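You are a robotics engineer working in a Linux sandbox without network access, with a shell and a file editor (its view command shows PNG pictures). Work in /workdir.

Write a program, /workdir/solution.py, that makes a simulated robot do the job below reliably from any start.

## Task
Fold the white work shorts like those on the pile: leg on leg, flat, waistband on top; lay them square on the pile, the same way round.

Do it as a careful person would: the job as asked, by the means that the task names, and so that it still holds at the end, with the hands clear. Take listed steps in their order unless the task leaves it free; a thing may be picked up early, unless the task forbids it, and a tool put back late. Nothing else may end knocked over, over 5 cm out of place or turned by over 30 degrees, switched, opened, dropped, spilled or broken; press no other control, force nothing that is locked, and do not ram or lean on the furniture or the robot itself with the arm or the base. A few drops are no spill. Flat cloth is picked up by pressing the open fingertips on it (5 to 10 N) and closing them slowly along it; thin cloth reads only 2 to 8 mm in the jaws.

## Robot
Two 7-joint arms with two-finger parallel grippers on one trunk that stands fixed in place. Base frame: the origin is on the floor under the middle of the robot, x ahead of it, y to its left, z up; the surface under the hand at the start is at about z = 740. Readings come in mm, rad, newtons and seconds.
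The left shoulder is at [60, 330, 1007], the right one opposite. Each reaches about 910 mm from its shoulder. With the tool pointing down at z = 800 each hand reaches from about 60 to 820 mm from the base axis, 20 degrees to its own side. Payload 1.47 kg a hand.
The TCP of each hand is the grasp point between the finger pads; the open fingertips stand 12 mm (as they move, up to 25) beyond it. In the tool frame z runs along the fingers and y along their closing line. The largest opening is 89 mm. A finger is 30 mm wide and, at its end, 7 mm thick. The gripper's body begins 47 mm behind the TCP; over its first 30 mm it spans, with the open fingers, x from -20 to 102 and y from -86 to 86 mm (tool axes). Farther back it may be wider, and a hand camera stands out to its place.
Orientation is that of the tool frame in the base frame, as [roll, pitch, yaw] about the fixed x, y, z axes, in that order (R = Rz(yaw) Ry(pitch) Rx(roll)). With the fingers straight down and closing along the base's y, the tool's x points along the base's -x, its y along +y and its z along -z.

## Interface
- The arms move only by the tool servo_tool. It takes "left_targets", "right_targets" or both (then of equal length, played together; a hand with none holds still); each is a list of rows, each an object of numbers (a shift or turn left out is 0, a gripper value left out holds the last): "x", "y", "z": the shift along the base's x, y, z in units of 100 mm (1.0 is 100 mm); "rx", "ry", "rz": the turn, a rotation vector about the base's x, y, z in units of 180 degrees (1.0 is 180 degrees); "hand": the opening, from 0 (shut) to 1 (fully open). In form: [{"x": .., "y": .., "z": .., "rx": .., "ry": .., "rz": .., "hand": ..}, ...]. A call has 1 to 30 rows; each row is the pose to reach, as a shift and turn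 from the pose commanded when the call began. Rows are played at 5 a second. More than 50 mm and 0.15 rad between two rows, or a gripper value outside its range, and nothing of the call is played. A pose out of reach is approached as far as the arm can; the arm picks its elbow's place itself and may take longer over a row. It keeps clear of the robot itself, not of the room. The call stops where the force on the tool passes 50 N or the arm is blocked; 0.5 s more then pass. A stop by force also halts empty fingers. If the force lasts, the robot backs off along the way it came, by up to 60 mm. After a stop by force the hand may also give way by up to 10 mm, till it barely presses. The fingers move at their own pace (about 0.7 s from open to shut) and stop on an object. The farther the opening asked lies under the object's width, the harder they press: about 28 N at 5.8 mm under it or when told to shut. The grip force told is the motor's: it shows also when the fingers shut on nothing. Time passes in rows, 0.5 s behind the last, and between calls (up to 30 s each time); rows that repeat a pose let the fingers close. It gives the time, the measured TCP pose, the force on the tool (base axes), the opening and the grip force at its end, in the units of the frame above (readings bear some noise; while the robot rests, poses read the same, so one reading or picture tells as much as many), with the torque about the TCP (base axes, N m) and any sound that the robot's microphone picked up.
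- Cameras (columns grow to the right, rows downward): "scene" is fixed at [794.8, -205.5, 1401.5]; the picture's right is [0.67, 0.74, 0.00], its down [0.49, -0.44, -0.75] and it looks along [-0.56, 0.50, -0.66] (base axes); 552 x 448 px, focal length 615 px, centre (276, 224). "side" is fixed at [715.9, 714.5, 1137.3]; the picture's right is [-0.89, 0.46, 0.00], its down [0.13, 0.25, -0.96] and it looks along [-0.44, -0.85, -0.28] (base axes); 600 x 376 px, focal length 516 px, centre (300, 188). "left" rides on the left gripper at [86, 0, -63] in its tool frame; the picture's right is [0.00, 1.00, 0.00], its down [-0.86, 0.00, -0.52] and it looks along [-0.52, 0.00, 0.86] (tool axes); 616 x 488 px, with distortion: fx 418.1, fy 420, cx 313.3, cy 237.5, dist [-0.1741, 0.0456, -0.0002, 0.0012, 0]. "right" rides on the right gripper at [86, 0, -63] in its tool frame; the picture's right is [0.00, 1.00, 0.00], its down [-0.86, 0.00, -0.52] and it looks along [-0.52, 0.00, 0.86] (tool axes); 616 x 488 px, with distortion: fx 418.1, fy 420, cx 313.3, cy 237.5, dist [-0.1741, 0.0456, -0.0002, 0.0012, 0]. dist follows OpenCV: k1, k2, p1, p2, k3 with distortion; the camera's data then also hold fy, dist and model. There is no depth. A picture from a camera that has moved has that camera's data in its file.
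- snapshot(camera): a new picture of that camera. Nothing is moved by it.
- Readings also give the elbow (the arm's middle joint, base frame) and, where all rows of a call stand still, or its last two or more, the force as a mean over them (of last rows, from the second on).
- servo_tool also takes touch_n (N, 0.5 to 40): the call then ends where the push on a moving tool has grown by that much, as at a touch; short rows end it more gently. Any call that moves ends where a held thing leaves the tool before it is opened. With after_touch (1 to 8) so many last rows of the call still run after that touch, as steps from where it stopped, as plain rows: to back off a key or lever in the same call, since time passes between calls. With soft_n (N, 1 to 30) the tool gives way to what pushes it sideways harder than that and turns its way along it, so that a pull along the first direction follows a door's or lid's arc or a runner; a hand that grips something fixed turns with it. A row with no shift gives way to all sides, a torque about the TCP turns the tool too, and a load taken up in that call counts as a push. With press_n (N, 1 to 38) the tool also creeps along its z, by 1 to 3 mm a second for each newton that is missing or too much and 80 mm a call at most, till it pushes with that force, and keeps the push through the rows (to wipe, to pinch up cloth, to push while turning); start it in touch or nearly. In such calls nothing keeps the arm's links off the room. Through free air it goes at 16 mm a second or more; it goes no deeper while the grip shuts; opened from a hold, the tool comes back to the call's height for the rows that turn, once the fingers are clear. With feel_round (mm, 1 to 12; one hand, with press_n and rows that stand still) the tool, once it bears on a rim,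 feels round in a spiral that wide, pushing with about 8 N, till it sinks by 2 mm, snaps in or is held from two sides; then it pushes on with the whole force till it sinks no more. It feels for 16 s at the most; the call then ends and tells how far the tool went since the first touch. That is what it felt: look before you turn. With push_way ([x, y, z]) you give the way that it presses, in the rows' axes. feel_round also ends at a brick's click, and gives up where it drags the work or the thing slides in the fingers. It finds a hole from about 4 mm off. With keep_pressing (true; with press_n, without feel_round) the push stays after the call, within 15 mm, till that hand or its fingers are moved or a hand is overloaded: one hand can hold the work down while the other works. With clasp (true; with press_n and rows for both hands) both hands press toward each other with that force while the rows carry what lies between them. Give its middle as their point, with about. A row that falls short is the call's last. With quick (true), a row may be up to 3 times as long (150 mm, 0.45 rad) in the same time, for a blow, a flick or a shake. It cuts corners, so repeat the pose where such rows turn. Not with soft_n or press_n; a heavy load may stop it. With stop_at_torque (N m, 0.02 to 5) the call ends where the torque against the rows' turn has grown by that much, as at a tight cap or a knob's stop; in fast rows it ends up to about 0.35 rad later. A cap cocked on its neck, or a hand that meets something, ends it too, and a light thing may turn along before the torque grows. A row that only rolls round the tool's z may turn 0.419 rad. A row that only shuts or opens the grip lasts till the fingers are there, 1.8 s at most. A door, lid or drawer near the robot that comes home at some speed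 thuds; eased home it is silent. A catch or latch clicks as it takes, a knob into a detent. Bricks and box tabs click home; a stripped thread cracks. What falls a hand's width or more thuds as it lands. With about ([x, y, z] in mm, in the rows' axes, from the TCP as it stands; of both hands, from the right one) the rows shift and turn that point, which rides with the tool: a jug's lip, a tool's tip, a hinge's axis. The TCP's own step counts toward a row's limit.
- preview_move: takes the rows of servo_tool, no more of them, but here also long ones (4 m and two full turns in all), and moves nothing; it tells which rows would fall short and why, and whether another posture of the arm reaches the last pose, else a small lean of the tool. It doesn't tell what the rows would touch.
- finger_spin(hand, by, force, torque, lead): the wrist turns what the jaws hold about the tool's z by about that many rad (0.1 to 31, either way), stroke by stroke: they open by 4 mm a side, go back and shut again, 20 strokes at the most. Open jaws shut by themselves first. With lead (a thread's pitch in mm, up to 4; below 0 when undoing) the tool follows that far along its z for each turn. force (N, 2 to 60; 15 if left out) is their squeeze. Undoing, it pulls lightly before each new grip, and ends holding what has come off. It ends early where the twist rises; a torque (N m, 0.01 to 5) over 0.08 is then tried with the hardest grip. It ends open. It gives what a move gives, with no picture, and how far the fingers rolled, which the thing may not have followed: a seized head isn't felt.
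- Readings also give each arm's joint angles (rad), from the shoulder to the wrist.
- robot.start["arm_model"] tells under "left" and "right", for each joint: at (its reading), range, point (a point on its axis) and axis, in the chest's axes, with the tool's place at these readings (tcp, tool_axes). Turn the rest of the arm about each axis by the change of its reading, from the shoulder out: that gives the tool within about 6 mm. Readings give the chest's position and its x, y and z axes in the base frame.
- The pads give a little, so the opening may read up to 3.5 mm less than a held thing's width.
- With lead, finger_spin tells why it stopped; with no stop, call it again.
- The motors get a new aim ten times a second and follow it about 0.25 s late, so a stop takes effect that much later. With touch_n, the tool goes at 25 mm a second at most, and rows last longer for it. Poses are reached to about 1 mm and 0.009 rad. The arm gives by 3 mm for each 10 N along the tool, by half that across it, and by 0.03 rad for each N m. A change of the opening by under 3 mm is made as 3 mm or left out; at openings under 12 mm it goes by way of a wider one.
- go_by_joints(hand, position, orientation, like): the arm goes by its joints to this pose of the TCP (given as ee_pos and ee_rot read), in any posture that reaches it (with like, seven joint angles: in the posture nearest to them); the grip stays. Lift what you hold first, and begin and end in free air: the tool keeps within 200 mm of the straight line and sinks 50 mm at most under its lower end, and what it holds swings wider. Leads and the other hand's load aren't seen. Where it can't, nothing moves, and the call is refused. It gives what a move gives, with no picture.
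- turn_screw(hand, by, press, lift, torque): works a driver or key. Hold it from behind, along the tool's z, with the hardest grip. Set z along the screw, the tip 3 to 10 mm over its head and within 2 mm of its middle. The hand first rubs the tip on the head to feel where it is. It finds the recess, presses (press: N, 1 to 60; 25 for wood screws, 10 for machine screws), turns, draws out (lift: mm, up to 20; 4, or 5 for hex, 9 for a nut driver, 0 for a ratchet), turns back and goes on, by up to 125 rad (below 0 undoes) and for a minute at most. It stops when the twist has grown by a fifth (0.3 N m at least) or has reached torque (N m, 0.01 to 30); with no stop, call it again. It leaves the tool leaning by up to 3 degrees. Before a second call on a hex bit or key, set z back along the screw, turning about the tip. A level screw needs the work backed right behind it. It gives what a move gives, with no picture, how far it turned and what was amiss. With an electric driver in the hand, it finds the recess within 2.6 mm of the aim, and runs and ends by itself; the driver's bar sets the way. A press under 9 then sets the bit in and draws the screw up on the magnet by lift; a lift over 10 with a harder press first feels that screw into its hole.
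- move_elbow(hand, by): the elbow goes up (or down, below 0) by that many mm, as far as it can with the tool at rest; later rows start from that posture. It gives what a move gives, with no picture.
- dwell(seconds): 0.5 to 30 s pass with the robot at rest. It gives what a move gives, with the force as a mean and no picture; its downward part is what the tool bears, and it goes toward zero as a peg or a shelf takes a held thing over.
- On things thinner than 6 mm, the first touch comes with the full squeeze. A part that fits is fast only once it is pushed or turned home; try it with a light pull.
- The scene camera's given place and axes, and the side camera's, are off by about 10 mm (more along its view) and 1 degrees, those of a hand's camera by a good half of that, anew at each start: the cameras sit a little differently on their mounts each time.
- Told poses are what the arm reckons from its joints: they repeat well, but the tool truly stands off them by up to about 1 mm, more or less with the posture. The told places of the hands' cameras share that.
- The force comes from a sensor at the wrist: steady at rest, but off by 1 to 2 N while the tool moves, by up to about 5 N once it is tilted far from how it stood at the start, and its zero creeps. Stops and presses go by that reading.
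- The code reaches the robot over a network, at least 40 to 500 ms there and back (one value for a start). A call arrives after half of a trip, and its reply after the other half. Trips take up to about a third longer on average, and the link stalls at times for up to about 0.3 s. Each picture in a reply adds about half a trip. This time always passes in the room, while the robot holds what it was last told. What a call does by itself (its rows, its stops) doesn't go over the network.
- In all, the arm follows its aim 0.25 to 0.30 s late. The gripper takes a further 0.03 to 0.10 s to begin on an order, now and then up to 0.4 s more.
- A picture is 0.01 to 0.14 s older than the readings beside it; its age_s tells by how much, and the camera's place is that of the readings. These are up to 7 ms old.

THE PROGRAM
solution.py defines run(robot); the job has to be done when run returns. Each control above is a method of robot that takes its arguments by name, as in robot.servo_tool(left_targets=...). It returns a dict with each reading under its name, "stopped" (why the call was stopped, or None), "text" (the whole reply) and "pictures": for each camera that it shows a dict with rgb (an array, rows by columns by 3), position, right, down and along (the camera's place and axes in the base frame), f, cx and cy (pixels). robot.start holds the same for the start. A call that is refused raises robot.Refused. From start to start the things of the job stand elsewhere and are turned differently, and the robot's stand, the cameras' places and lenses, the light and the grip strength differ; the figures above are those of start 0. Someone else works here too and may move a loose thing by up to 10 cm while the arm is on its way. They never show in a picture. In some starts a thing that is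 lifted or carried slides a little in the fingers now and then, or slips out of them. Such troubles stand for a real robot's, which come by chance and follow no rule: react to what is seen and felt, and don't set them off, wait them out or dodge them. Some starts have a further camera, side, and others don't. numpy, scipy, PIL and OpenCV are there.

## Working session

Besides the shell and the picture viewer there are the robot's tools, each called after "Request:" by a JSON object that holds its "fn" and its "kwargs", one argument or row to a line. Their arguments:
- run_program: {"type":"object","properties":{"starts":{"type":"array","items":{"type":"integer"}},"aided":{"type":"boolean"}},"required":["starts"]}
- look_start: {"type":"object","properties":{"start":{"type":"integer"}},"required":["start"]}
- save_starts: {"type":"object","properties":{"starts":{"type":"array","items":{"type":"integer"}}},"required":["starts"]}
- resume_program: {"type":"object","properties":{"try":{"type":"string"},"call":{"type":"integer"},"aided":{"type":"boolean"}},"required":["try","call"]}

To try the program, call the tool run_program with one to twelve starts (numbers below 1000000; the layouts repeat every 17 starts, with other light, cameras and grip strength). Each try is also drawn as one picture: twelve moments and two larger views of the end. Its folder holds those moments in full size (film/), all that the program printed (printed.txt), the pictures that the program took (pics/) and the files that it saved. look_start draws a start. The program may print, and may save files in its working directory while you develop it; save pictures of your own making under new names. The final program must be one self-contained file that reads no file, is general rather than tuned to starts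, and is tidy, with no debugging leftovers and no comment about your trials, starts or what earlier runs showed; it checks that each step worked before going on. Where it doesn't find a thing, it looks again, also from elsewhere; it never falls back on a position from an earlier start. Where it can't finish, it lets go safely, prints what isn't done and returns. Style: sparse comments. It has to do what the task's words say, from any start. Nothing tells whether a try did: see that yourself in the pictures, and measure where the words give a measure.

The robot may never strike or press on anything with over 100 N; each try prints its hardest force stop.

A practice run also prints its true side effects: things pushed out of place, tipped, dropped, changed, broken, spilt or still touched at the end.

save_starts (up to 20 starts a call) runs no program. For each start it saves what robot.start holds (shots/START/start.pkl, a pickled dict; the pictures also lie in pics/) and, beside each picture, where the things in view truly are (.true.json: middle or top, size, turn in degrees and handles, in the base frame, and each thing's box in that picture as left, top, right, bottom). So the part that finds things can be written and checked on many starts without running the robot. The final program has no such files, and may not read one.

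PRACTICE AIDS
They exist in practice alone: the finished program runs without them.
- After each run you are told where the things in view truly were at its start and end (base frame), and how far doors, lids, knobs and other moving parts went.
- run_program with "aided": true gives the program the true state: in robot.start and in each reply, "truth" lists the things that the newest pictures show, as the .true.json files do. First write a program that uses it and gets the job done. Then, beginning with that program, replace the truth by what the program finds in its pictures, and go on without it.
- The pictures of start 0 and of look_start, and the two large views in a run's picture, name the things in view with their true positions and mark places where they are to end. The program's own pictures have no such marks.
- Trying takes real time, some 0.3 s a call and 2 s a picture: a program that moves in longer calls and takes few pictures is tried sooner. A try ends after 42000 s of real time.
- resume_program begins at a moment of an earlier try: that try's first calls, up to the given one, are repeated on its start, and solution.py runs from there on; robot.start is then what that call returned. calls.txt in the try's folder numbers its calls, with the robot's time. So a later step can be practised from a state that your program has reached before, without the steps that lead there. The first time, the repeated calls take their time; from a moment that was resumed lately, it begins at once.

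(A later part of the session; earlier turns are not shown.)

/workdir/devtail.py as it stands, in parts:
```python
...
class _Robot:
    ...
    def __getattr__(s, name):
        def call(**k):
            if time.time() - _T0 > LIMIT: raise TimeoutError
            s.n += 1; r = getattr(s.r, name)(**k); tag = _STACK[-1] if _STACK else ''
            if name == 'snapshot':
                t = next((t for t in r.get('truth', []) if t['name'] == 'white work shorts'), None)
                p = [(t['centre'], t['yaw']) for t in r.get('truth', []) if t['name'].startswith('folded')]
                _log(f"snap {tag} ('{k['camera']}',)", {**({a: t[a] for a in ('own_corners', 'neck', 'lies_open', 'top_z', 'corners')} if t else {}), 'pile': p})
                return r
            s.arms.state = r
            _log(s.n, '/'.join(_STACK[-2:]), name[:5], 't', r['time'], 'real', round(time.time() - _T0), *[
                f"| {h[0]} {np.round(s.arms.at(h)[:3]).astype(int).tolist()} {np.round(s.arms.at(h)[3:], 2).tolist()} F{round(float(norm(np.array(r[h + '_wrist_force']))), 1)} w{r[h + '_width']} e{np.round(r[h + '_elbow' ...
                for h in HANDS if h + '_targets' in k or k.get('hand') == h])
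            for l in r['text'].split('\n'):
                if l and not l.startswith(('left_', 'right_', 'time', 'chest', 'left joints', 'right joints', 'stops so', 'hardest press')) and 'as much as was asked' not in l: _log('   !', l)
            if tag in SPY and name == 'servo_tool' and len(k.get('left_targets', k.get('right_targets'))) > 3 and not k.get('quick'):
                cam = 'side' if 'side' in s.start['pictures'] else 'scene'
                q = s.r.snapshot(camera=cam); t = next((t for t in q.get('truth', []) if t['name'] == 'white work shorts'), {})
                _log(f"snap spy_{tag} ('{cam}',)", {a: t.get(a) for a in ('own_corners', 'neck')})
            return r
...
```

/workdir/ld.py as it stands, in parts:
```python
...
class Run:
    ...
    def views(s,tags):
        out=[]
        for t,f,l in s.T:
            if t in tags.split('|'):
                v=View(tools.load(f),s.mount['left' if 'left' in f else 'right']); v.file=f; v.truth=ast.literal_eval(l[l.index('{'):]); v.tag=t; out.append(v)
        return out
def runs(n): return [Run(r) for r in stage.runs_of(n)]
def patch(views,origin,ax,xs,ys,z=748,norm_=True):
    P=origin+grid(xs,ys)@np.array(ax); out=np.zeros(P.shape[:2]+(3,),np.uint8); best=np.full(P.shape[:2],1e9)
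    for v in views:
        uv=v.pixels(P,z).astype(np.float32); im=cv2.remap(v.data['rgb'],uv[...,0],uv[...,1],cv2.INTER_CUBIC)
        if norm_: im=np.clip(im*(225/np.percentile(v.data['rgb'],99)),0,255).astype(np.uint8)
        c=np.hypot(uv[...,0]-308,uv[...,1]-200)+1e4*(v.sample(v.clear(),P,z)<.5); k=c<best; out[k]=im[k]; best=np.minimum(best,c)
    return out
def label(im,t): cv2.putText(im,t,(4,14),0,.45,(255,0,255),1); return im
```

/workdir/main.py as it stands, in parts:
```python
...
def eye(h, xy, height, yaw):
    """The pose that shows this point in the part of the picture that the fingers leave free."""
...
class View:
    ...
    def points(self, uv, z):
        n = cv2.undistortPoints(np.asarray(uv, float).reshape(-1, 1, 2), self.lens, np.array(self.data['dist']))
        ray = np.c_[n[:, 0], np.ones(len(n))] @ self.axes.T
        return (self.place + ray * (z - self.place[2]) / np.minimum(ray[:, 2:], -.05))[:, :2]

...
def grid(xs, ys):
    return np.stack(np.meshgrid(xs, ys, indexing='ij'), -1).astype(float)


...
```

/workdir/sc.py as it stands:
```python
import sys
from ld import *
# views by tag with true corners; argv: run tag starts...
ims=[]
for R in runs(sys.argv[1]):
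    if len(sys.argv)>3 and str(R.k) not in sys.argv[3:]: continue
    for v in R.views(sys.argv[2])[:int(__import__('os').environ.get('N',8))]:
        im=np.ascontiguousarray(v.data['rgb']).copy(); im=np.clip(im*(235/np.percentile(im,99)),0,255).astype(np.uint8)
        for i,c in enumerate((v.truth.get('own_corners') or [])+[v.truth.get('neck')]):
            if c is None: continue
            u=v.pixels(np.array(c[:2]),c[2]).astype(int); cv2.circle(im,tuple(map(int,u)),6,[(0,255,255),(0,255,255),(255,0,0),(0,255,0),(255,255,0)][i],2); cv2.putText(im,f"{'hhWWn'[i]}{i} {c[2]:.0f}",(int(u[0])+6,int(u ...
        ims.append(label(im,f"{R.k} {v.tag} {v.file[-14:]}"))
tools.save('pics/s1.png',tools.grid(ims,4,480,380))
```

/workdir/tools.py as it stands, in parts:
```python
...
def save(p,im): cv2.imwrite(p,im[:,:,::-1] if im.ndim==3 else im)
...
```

Request:
{"fn": "run_program", "kwargs": {
  "starts": [0,3,5,8,13,4,7,6,14,10,12,9],
  "aided": true
}}

```text
start 0: the program ran to its end; ended at 404 s after 245 calls; force stops 0; side effects: none; picture: runs/013_start0/film.png
truly, at the start (base frame, mm): white work shorts middle [481.0, 145.0, 773.0], its own corners (two of the hem, then the upper outer ends) [[438.0, 168.0, 741.0], [410.0, 54.0, 741.0], [511.0, 9.0, 745.0], [578.0, 145.0, 743.0]], the middle of its top edge [480.0, 65.0, 741.0], 19% lying open; folded white work shorts middle [506.0, 550.0, 764.0], turned -86.0 degrees; folded white work shorts middle [499.0, 550.0, 748.0], turned -88.0 degrees; guide rod middle [430.0, -420.0, 772.0], turned -90.0 degrees; press roller middle [370.0, -420.0, 772.0], turned -90.0 degrees; roller rest middle [395.0, -420.0, 758.0], turned -90.0 degrees; ribbed paste roller middle [300.0, -420.0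, 772.0], turned -90.0 degrees; roll spindle middle [490.0, -427.0, 772.0], turned -90.0 degrees
truly, at the end (base frame, mm): white work shorts middle [510.0, 38.0, 745.0], its own corners (two of the hem, then the upper outer ends) [[268.0, 315.0, 754.0], [304.0, -242.0, 756.0], [742.0, -142.0, 742.0], [731.0, 211.0, 756.0]], the middle of its top edge [737.0, 49.0, 742.0], 89% lying open; press roller middle [370.0, -420.0, 772.0], turned -90.0 degrees; guide rod middle [430.0, -420.0, 772.0], turned -90.0 degrees; ribbed paste roller middle [300.0, -420.0, 772.0], turned -90.0 degrees; roll spindle middle [490.0, -427.0, 772.0], turned -90.0 degrees; roller rest middle [395.0, -420.0, 758.0], turned -90.0 degrees; paster frame middle [425.0, -670.0, 791.0], turned -90.0 degrees
dev time limit

start 3: the program ran to its end; ended at 170 s after 83 calls; force stops 0; side effects: none; picture: runs/013_start3/film.png
truly, at the start (base frame, mm): white work shorts middle [542.0, -174.0, 773.0], its own corners (two of the hem, then the upper outer ends) [[498.0, -155.0, 741.0], [480.0, -271.0, 741.0], [585.0, -306.0, 745.0], [639.0, -165.0, 743.0]], the middle of its top edge [549.0, -253.0, 741.0], 19% lying open; press roller middle [420.0, -670.0, 772.0], turned -90.0 degrees; ribbed paste roller middle [350.0, -670.0, 772.0], turned -90.0 degrees; guide rod middle [480.0, -670.0, 772.0], turned -90.0 degrees; folded white work shorts middle [575.0, 303.0, 764.0], turned -99.0 degrees; roller rest middle [445.0, -670.0, 758.0], turned -90.0 degrees
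truly, at the end (base frame, mm): white work shorts middle [690.0, 0.0, 767.0], its own corners (two of the hem, then the upper outer ends) [[582.0, -73.0, 777.0], [678.0, 22.0, 742.0], [579.0, 16.0, 742.0], [553.0, -7.0, 750.0]], the middle of its top edge [640.0, -105.0, 752.0], 19% lying open; ribbed paste roller middle [350.0, -670.0, 772.0], turned -90.0 degrees; press roller middle [420.0, -670.0, 772.0], turned -90.0 degrees; folded white work shorts middle [575.0, 303.0, 764.0], turned -99.0 degrees
Not done: the cloth slipped out of the fingers, and an arm did not get through.

start 5: the program ran to its end; ended at 574 s after 307 calls; force stops 0; side effects: shorts is still touched; picture: runs/013_start5/film.png
truly, at the start (base frame, mm): white work shorts middle [510.0, 4.0, 773.0], its own corners (two of the hem, then the upper outer ends) [[464.0, 20.0, 741.0], [453.0, -97.0, 741.0], [559.0, -126.0, 745.0], [606.0, 17.0, 743.0]], the middle of its top edge [520.0, -75.0, 741.0], 19% lying open; folded white work shorts middle [464.0, 398.0, 764.0], turned -92.0 degrees; folded white work shorts middle [456.0, 399.0, 748.0], turned -94.0 degrees
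truly, at the end (base frame, mm): white work shorts middle [542.0, -165.0, 1132.0], its own corners (two of the hem, then the upper outer ends) [[485.0, -320.0, 908.0], [526.0, 175.0, 1264.0], [565.0, -151.0, 974.0], [516.0, -362.0, 1211.0]], the middle of its top edge [572.0, -301.0, 1091.0], 17% lying open
dev time limit

start 8: the program ran to its end; ended at 575 s after 314 calls; force stops 0; side effects: shorts is still touched; picture: runs/013_start8/film.png
truly, at the start (base frame, mm): white work shorts middle [477.0, 183.0, 773.0], its own corners (two of the hem, then the upper outer ends) [[437.0, 211.0, 741.0], [396.0, 101.0, 741.0], [490.0, 44.0, 745.0], [573.0, 171.0, 743.0]], the middle of its top edge [466.0, 104.0, 741.0], 19% lying open; folded white work shorts middle [508.0, 662.0, 764.0], turned -70.0 degrees; folded white work shorts middle [496.0, 672.0, 748.0], turned -73.0 degrees; guide rod middle [430.0, -320.0, 772.0], turned -90.0 degrees
truly, at the end (base frame, mm): white work shorts middle [430.0, 131.0, 752.0], its own corners (two of the hem, then the upper outer ends) [[434.0, 386.0, 781.0], [367.0, -156.0, 753.0], [584.0, -64.0, 761.0], [507.0, 156.0, 741.0]], the middle of its top edge [609.0, 111.0, 742.0], 58% lying open; press roller middle [370.0, -320.0, 772.0], turned -90.0 degrees; ribbed paste roller middle [300.0, -320.0, 772.0], turned -90.0 degrees; roller rest middle [395.0, -320.0, 758.0], turned -90.0 degrees; guide rod middle [430.0, -320.0, 772.0], turned -90.0 degrees; roll spindle middle [490.0, -327.0, 772.0], turned -90.0 degrees
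dev time limit

start 13: the program ran to its end; ended at 757 s after 412 calls; force stops 0; side effects: none; picture: runs/013_start13/film.png
truly, at the start (base frame, mm): white work shorts middle [589.0, -6.0, 773.0], its own corners (two of the hem, then the upper outer ends) [[540.0, -3.0, 741.0], [562.0, -118.0, 741.0], [672.0, -117.0, 745.0], [677.0, 34.0, 743.0]], the middle of its top edge [621.0, -79.0, 741.0], 19% lying open; folded white work shorts middle [614.0, 336.0, 764.0], turned -95.0 degrees; folded white work shorts middle [606.0, 342.0, 748.0], turned -98.0 degrees
truly, at the end (base frame, mm): white work shorts middle [520.0, -314.0, 744.0], its own corners (two of the hem, then the upper outer ends) [[455.0, -251.0, 741.0], [302.0, -336.0, 578.0], [571.0, -316.0, 742.0], [832.0, -310.0, 745.0]], the middle of its top edge [700.0, -309.0, 741.0], 40% lying open; ribbed paste roller middle [450.0, -570.0, 772.0], turned -90.0 degrees; press roller middle [520.0, -570.0, 772.0], turned -90.0 degrees; roller rest middle [545.0, -570.0, 758.0], turned -90.0 degrees; guide rod middle [580.0, -570.0, 772.0], turned -90.0 degrees
Not done: the cloth is out of reach.

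start 4: the program ran to its end; ended at 511 s after 271 calls; force stops 0; side effects: shorts is still touched; picture: runs/013_start4/film.png
truly, at the start (base frame, mm): white work shorts middle [495.0, 57.0, 773.0], its own corners (two of the hem, then the upper outer ends) [[448.0, 65.0, 741.0], [458.0, -52.0, 741.0], [568.0, -62.0, 745.0], [587.0, 88.0, 743.0]], the middle of its top edge [520.0, -19.0, 741.0], 19% lying open; folded white work shorts middle [447.0, 506.0, 764.0], turned -74.0 degrees; folded white work shorts middle [438.0, 514.0, 748.0], turned -76.0 degrees
truly, at the end (base frame, mm): white work shorts middle [217.0, 1.0, 1032.0], its own corners (two of the hem, then the upper outer ends) [[134.0, 175.0, 821.0], [180.0, -222.0, 816.0], [270.0, -156.0, 1244.0], [259.0, 154.0, 1251.0]], the middle of its top edge [306.0, 8.0, 1175.0], 18% lying open
dev time limit

start 7: the program ran to its end; ended at 409 s after 224 calls; force stops 0; side effects: none; picture: runs/013_start7/film.png
truly, at the start (base frame, mm): white work shorts middle [511.0, 100.0, 773.0], its own corners (two of the hem, then the upper outer ends) [[470.0, 126.0, 741.0], [432.0, 15.0, 741.0], [528.0, -38.0, 745.0], [607.0, 91.0, 743.0]], the middle of its top edge [502.0, 20.0, 741.0], 19% lying open; folded white work shorts middle [596.0, 423.0, 764.0], turned -75.0 degrees; folded white work shorts middle [588.0, 430.0, 748.0], turned -77.0 degrees
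truly, at the end (base frame, mm): white work shorts middle [521.0, -26.0, 744.0], its own corners (two of the hem, then the upper outer ends) [[294.0, 267.0, 741.0], [305.0, -293.0, 743.0], [747.0, -216.0, 753.0], [751.0, 144.0, 751.0]], the middle of its top edge [750.0, -41.0, 742.0], 90% lying open; ribbed paste roller middle [350.0, -470.0, 772.0], turned -90.0 degrees; press roller middle [420.0, -470.0, 772.0], turned -90.0 degrees; guide rod middle [480.0, -470.0, 772.0], turned -90.0 degrees; roller rest middle [445.0, -470.0, 758.0], turned -90.0 degrees; roll spindle middle [540.0, -477.0, 772.0], turned -90.0 degrees
dev time limit

start 6: the program ran to its end; ended at 307 s after 161 calls; force stops 0; side effects: none; picture: runs/013_start6/film.png
truly, at the start (base frame, mm): white work shorts middle [424.0, 67.0, 773.0], its own corners (two of the hem, then the upper outer ends) [[377.0, 78.0, 741.0], [378.0, -39.0, 741.0], [487.0, -57.0, 745.0], [518.0, 91.0, 743.0]], the middle of its top edge [443.0, -11.0, 741.0], 19% lying open; folded white work shorts middle [435.0, 399.0, 764.0], turned -72.0 degrees; folded white work shorts middle [424.0, 408.0, 748.0], turned -74.0 degrees
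truly, at the end (base frame, mm): white work shorts middle [496.0, -62.0, 745.0], its own corners (two of the hem, then the upper outer ends) [[269.0, 217.0, 752.0], [277.0, -364.0, 747.0], [733.0, -247.0, 746.0], [720.0, 113.0, 758.0]], the middle of its top edge [723.0, -61.0, 742.0], 92% lying open; folded white work shorts middle [435.0, 399.0, 764.0], turned -72.0 degrees; folded white work shorts middle [424.0, 408.0, 748.0], turned -74.0 degrees
dev time limit

start 14: the program ran to its end; ended at 383 s after 216 calls; force stops 0; side effects: none; picture: runs/013_start14/film.png
truly, at the start (base frame, mm): white work shorts middle [505.0, -5.0, 773.0], its own corners (two of the hem, then the upper outer ends) [[466.0, 23.0, 741.0], [422.0, -86.0, 741.0], [516.0, -144.0, 745.0], [601.0, -19.0, 743.0]], the middle of its top edge [493.0, -84.0, 741.0], 19% lying open
truly, at the end (base frame, mm): white work shorts middle [512.0, 2.0, 744.0], its own corners (two of the hem, then the upper outer ends) [[276.0, 285.0, 748.0], [303.0, -265.0, 742.0], [747.0, -190.0, 751.0], [749.0, 183.0, 751.0]], the middle of its top edge [745.0, -5.0, 741.0], 93% lying open; ribbed paste roller middle [350.0, -570.0, 772.0], turned -90.0 degrees; press roller middle [420.0, -570.0, 772.0], turned -90.0 degrees; guide rod middle [480.0, -570.0, 772.0], turned -90.0 degrees; roller rest middle [445.0, -570.0, 758.0], turned -90.0 degrees; roll spindle middle [540.0, -577.0, 772.0], turned -90.0 degrees
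dev time limit

start 10: the program ran to its end; ended at 461 s after 264 calls; force stops 1, the hardest at 50 N; side effects: none; picture: runs/013_start10/film.png
truly, at the start (base frame, mm): white work shorts middle [539.0, 162.0, 773.0], its own corners (two of the hem, then the upper outer ends) [[491.0, 152.0, 741.0], [544.0, 47.0, 741.0], [650.0, 79.0, 745.0], [612.0, 225.0, 743.0]], the middle of its top edge [590.0, 101.0, 741.0], 19% lying open; folded white work shorts middle [517.0, 493.0, 764.0], turned -111.0 degrees; folded white work shorts middle [523.0, 508.0, 748.0], turned -114.0 degrees; ribbed paste roller middle [350.0, -420.0, 772.0], turned -90.0 degrees; press roller middle [420.0, -420.0, 772.0], turned -90.0 degrees; guide rod middle [480.0, -420.0, 772.0], turned -90.0 degrees
truly, at the end (base frame, mm): white work shorts middle [516.0, 22.0, 745.0], its own corners (two of the hem, then the upper outer ends) [[309.0, 304.0, 749.0], [276.0, -257.0, 750.0], [747.0, -160.0, 743.0], [750.0, 201.0, 753.0]], the middle of its top edge [738.0, 30.0, 743.0], 90% lying open; ribbed paste roller middle [350.0, -420.0, 772.0], turned -90.0 degrees; press roller middle [420.0, -420.0, 772.0], turned -90.0 degrees; guide rod middle [480.0, -420.0, 772.0], turned -90.0 degrees; roller rest middle [445.0, -420.0, 758.0], turned -90.0 degrees; roll spindle middle [540.0, -427.0, 772.0], turned -90.0 degrees
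dev time limit

start 12: the program ran to its end; ended at 593 s after 322 calls; force stops 0; side effects: shorts is still touched; picture: runs/013_start12/film.png
truly, at the start (base frame, mm): white work shorts middle [488.0, 178.0, 773.0], its own corners (two of the hem, then the upper outer ends) [[443.0, 197.0, 741.0], [427.0, 81.0, 741.0], [532.0, 47.0, 745.0], [585.0, 188.0, 743.0]], the middle of its top edge [495.0, 99.0, 741.0], 19% lying open; folded white work shorts middle [482.0, 509.0, 764.0], turned -87.0 degrees; folded white work shorts middle [474.0, 508.0, 748.0], turned -90.0 degrees; press roller middle [370.0, -420.0, 772.0], turned -90.0 degrees; guide rod middle [430.0, -420.0, 772.0], turned -90.0 degrees
truly, at the end (base frame, mm): white work shorts middle [499.0, 72.0, 748.0], its own corners (two of the hem, then the upper outer ends) [[680.0, 67.0, 741.0], [263.0, -187.0, 770.0], [291.0, 256.0, 756.0], [630.0, 289.0, 759.0]], the middle of its top edge [482.0, 283.0, 748.0], 71% lying open; press roller middle [370.0, -420.0, 772.0], turned -90.0 degrees; guide rod middle [430.0, -420.0, 772.0], turned -90.0 degrees; ribbed paste roller middle [300.0, -420.0, 772.0], turned -90.0 degrees; roller rest middle [395.0, -420.0, 758.0], turned -90.0 degrees; roll spindle middle [490.0, -427.0, 772.0], turned -90.0 degrees; paster frame middle [425.0, -670.0, 791.0], turned -90.0 degrees
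dev time limit

start 9: the program ran to its end; ended at 603 s after 327 calls; force stops 0; side effects: shorts is still touched; picture: runs/013_start9/film.png
truly, at the start (base frame, mm): white work shorts middle [404.0, 52.0, 773.0], its own corners (two of the hem, then the upper outer ends) [[364.0, 80.0, 741.0], [322.0, -30.0, 741.0], [416.0, -87.0, 745.0], [500.0, 39.0, 743.0]], the middle of its top edge [393.0, -27.0, 741.0], 19% lying open; folded white work shorts middle [468.0, 496.0, 764.0], turned -69.0 degrees
truly, at the end (base frame, mm): white work shorts middle [446.0, 51.0, 748.0], its own corners (two of the hem, then the upper outer ends) [[310.0, -299.0, 755.0], [374.0, 330.0, 782.0], [564.0, 274.0, 750.0], [651.0, -61.0, 745.0]], the middle of its top edge [626.0, 118.0, 742.0], 58% lying open; folded white work shorts middle [468.0, 496.0, 764.0], turned -69.0 degrees; folded white work shorts middle [455.0, 506.0, 748.0], turned -72.0 degrees
dev time limit
```

```bash
cd /workdir && python3 sq.py 013 2>&1 | sed 's/{[^}]*}/{!}/g; s/retake_waist the waistband did not come free/x/g' | fold -w 230 | head -70
```

```text
0 (0) INJECTED tip:W3:6 throw_down open_out [63s take_waist no corner of the waistband was found] tip:W3:51 tip:h1:16 open_out [112s x] tip:h0:28 tip:h1:6 open_out [159s x] retake_waist flat3/61 flat6/44 smooth_leg [247s spread th
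e shorts did not lie flat] tip:W3:16 tip:h1:18 open_out [297s x] tip:h0:9 tip:h1:6 open_out [342s x] retake_waist flat-4/7 SPREAD_DONE TIMEOUT
3 (3) INJECTED tip:h0:83 throw_down open_out [95s take_waist no corner of the waistband was found] tip:W2:220 tip:h1:25 [149s open_out the cloth slipped out of the fingers] {!} [152s let_go an arm did not get through] throw_down
4 (4) F:W3:13 T1:W3:6(1.57) . T2:W2:13 INJECTED [109s lay_flat the cloth slipped out of the fingers] throw_down tip:W3:19 tip:h1:53 open_out [188s x] tip:h0:7 tip:h1:17 open_out [252s x] retake_waist flat-4/186 [340s spread the sh
orts did not lie flat] tip:W3:4 tip:h1:40 open_out [393s x] tip:h0:6 tip:h1:11 open_out [447s x] retake_waist TIMEOUT
5 (5) INJECTED tip:h0:81 throw_down open_out [77s take_waist no corner of the waistband was found] tip:W2:217 throw_down open_out [118s x] tip:W2:183 throw_down open_out [164s x] tip:h1:170 tip:h0:5 open_out [221s x] retake_waist 
flat55/250 [287s spread the shorts did not lie flat] tip:h1:6 tip:W3:62 open_out [347s x] tip:h1:3 tip:h0:9 open_out [406s x] tip:h1:1 tip:W3:57 open_out [466s x] tip:h1:4 tip:h0:4 open_out [528s x] tip:h1:13 tip:W3:70 TIMEOUT
6 (6) F:W3:13 T1:W3:5(1.57) INJECTED [73s take_waist fell] tip:h0:86 throw_down open_out [124s x] tip:h0:81 tip:h1:9 open_out [179s x] retake_waist flat104/6 flat2/0 smooth_leg SPREAD_DONE TIMEOUT
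7 (7) F:W3:13 T1:W3:5(1.57) . T2:W2:6 INJECTED [102s lay_flat the cloth slipped out of the fingers] throw_down retake_waist flat27/39 flat-10/41 smooth_leg flat49/30 smooth_leg [234s spread the shorts did not lie flat] tip:h0:4 ti
p:W2:9 open_out [283s x] tip:h0:8 tip:h1:8 open_out [343s x] retake_waist flat9/-2 SPREAD_DONE TIMEOUT
8 (8) INJECTED tip:W3:8 throw_down open_out [72s take_waist no corner of the waistband was found] tip:W3:37 tip:h1:4 open_out [122s x] tip:h0:27 tip:h1:4 open_out [174s x] retake_waist flat19/70 flat100/65 smooth_leg [268s spread 
the shorts did not lie flat] tip:h0:38 tip:W2:8 open_out [320s x] tip:h0:8 tip:h1:6 {!} open_out [374s x] tip:h0:3 tip:W2:106 {!} open_out [427s x] tip:h0:5 tip:W3:5 {!} [469s open_out the cloth slipped out of the fingers] throw_d
own tip:h0:141 tip:h1:159 open_out [539s x] tip:W3:88 TIMEOUT
9 (9) F:W3:15 T1:W3:6(1.57) . T2:W2:14 flat29/1 flat4/5 smooth_leg measure_half INJECTED [195s fold injected] [262s take the fingers got no cloth] tip:W3:17 throw_down open_out [313s x] tip:W3:9 tip:h1:8 open_out [362s x] tip:W3:3
 tip:h0:12 open_out [417s x] tip:h1:218 tip:h0:5 open_out [469s x] tip:W3:79 tip:h0:7 open_out [520s x] tip:h1:130 tip:h0:10 open_out [572s x] TIMEOUT
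10 (10) F:W3:11 T1:W3:4(1.57) . . {!} . . [132s take_second_corner the second corner of the waistband was not found] throw_down retake_waist flat250/104 INJECTED [205s spread injected] tip:W3:163 throw_down open_out [244s x] tip:W
3:144 tip:h1:101 open_out [289s x] tip:h0:146 tip:W2:15 open_out [337s x] {!} tip:h0:67 tip:h1:3 [397s open_out the cloth slipped out of the fingers] retake_waist flat11/6 SPREAD_DONE TIMEOUT
12 (12) F:W3:13 T1:W3:5(1.56) . T2:W2:15 flat5/6 flat5/-12 smooth_leg measure_half INJECTED [203s fold injected] tip:h1:240 throw_down open_out [252s x] tip:h0:140 tip:W2:27 open_out [311s x] tip:h0:138 tip:h1:19 open_out [365s x]
 tip:W3:2 tip:h1:16 open_out [416s x] tip:h0:2 tip:h1:23 open_out [467s x] tip:W3:56 tip:h1:18 open_out [517s x] tip:W2:7 tip:h1:21 open_out [569s x] TIMEOUT
13 (13) INJECTED tip:h0:85 throw_down open_out [76s take_waist no corner of the waistband was found] tip:W2:98 tip:h0:10 open_out [131s x] tip:h1:9 tip:h0:13 open_out [181s x] retake_waist {!} [239s lay_flat the cloth slipped out 
of the fingers] {!} {!} [283s take the cloth is out of reach] {!} {!} [313s take the cloth is out of reach] {!} {!} [346s take the cloth is out of reach] {!} {!} [378s take the cloth is out of reach] {!} {!} [410s take the cloth i
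s out of reach] {!} {!} [440s take the cloth is out of reach] {!} {!} [471s take the cloth is out of reach] {!} {!} [502s take the cloth is out of reach] {!} {!} [532s take the cloth is out of reach] {!} {!} [562s take the cloth i
s out of reach] {!} {!} [593s take the cloth is out of reach] {!} {!} [624s take the cloth is out of reach] {!} {!} [654s take the cloth is out of reach] {!} {!} [688s take the cloth is out of reach] {!} {!} [718s take the cloth i
s out of reach] {!} {!} [750s take the cloth is out of reach]
14 (14) F:W3:13 T1:W3:5(1.57) INJECTED [73s take_waist fell] tip:h0:63 throw_down open_out [114s x] tip:h0:117 tip:h1:13 open_out [164s x] [212s take the fingers got no cloth] tip:h0:114 tip:W2:9 open_out [260s x] tip:h0:25 tip:h1
:3 open_out [314s x] retake_waist flat-3/-5 SPREAD_DONE TIMEOUT
```

```bash
cd /workdir && cat > rw.py <<'E'
import sys
from ld import *
# rectified pairs of overviews with true corners; argv: run starts...
rows=[]
for R in runs(sys.argv[1]):
    if str(R.k) not in sys.argv[2:]: continue
    vs=R.views('retake_waist|measure_flat|take_waist'); ims=[]
    for i in range(0,len(vs)-1,2):
        mid=(vs[i].points([[308,200]],740)[0]+vs[i+1].points([[308,200]],740)[0])/2; res=2.8
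        im=patch(vs[i:i+2],mid,np.eye(2),np.arange(350,-350,-res),np.arange(400,-400,-res))
        for j,c in enumerate(vs[i].truth.get('own_corners') or vs[i+1].truth.get('own_corners') or []):
            u=(int((400-(c[1]-mid[1]))/res),int((350-(c[0]-mid[0]))/res)); cv2.circle(im,u,4,[(0,255,255),(0,120,255),(255,0,0),(0,255,0)][j],1 if c[2]<744 else 2)
        ims.append(label(im,f'{R.k} {vs[i].tag[:9]} x{mid[0]:.0f} y{mid[1]:.0f}'))
    ims=ims[:14]; rows+=ims+[np.zeros_like(ims[0])]*(-len(ims)%7)
tools.save('pics/s1.png',tools.grid(rows,7,rows[0].shape[1],rows[0].shape[0]))
E
python3 rw.py 013 0 4 5 8
```

```text
(no output)
```

View /workdir/pics/s1.png

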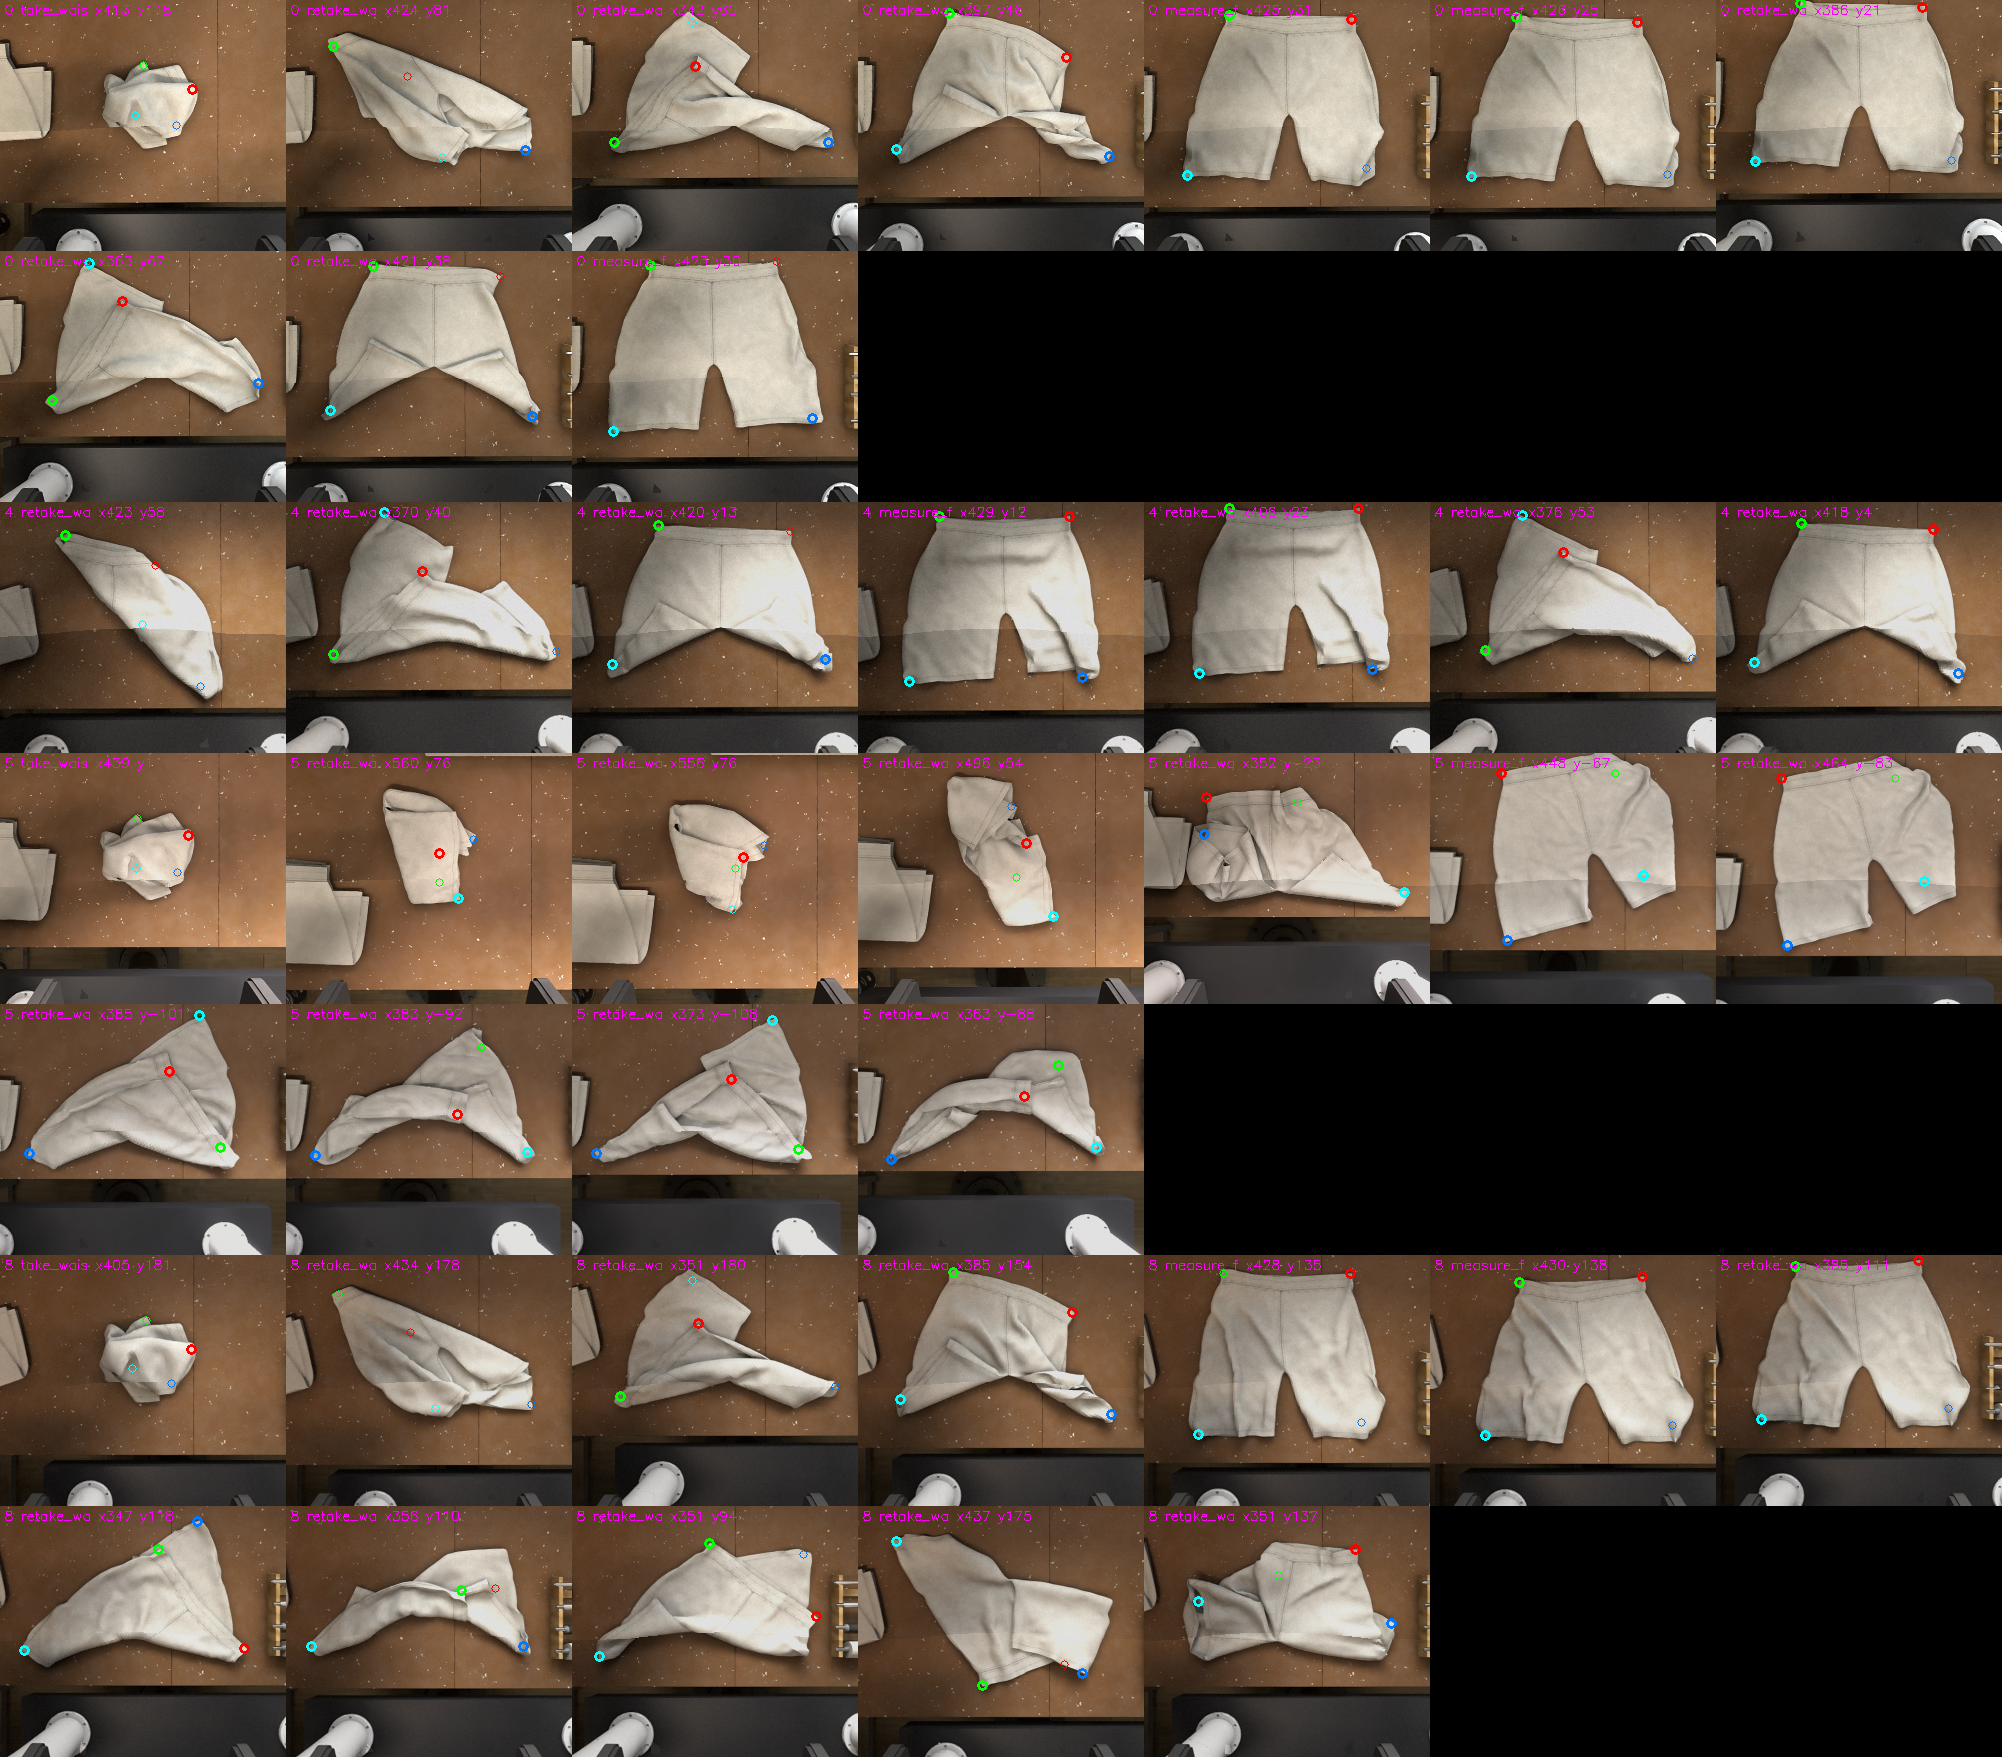

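```bash
cd /workdir && python3 rw.py 013 7 9 10 12 13 && cp pics/s1.png pics/s2.png && N=4 python3 sc.py 013 take_second_corner 10 4 7 9 12
```

```text
(no output)
```

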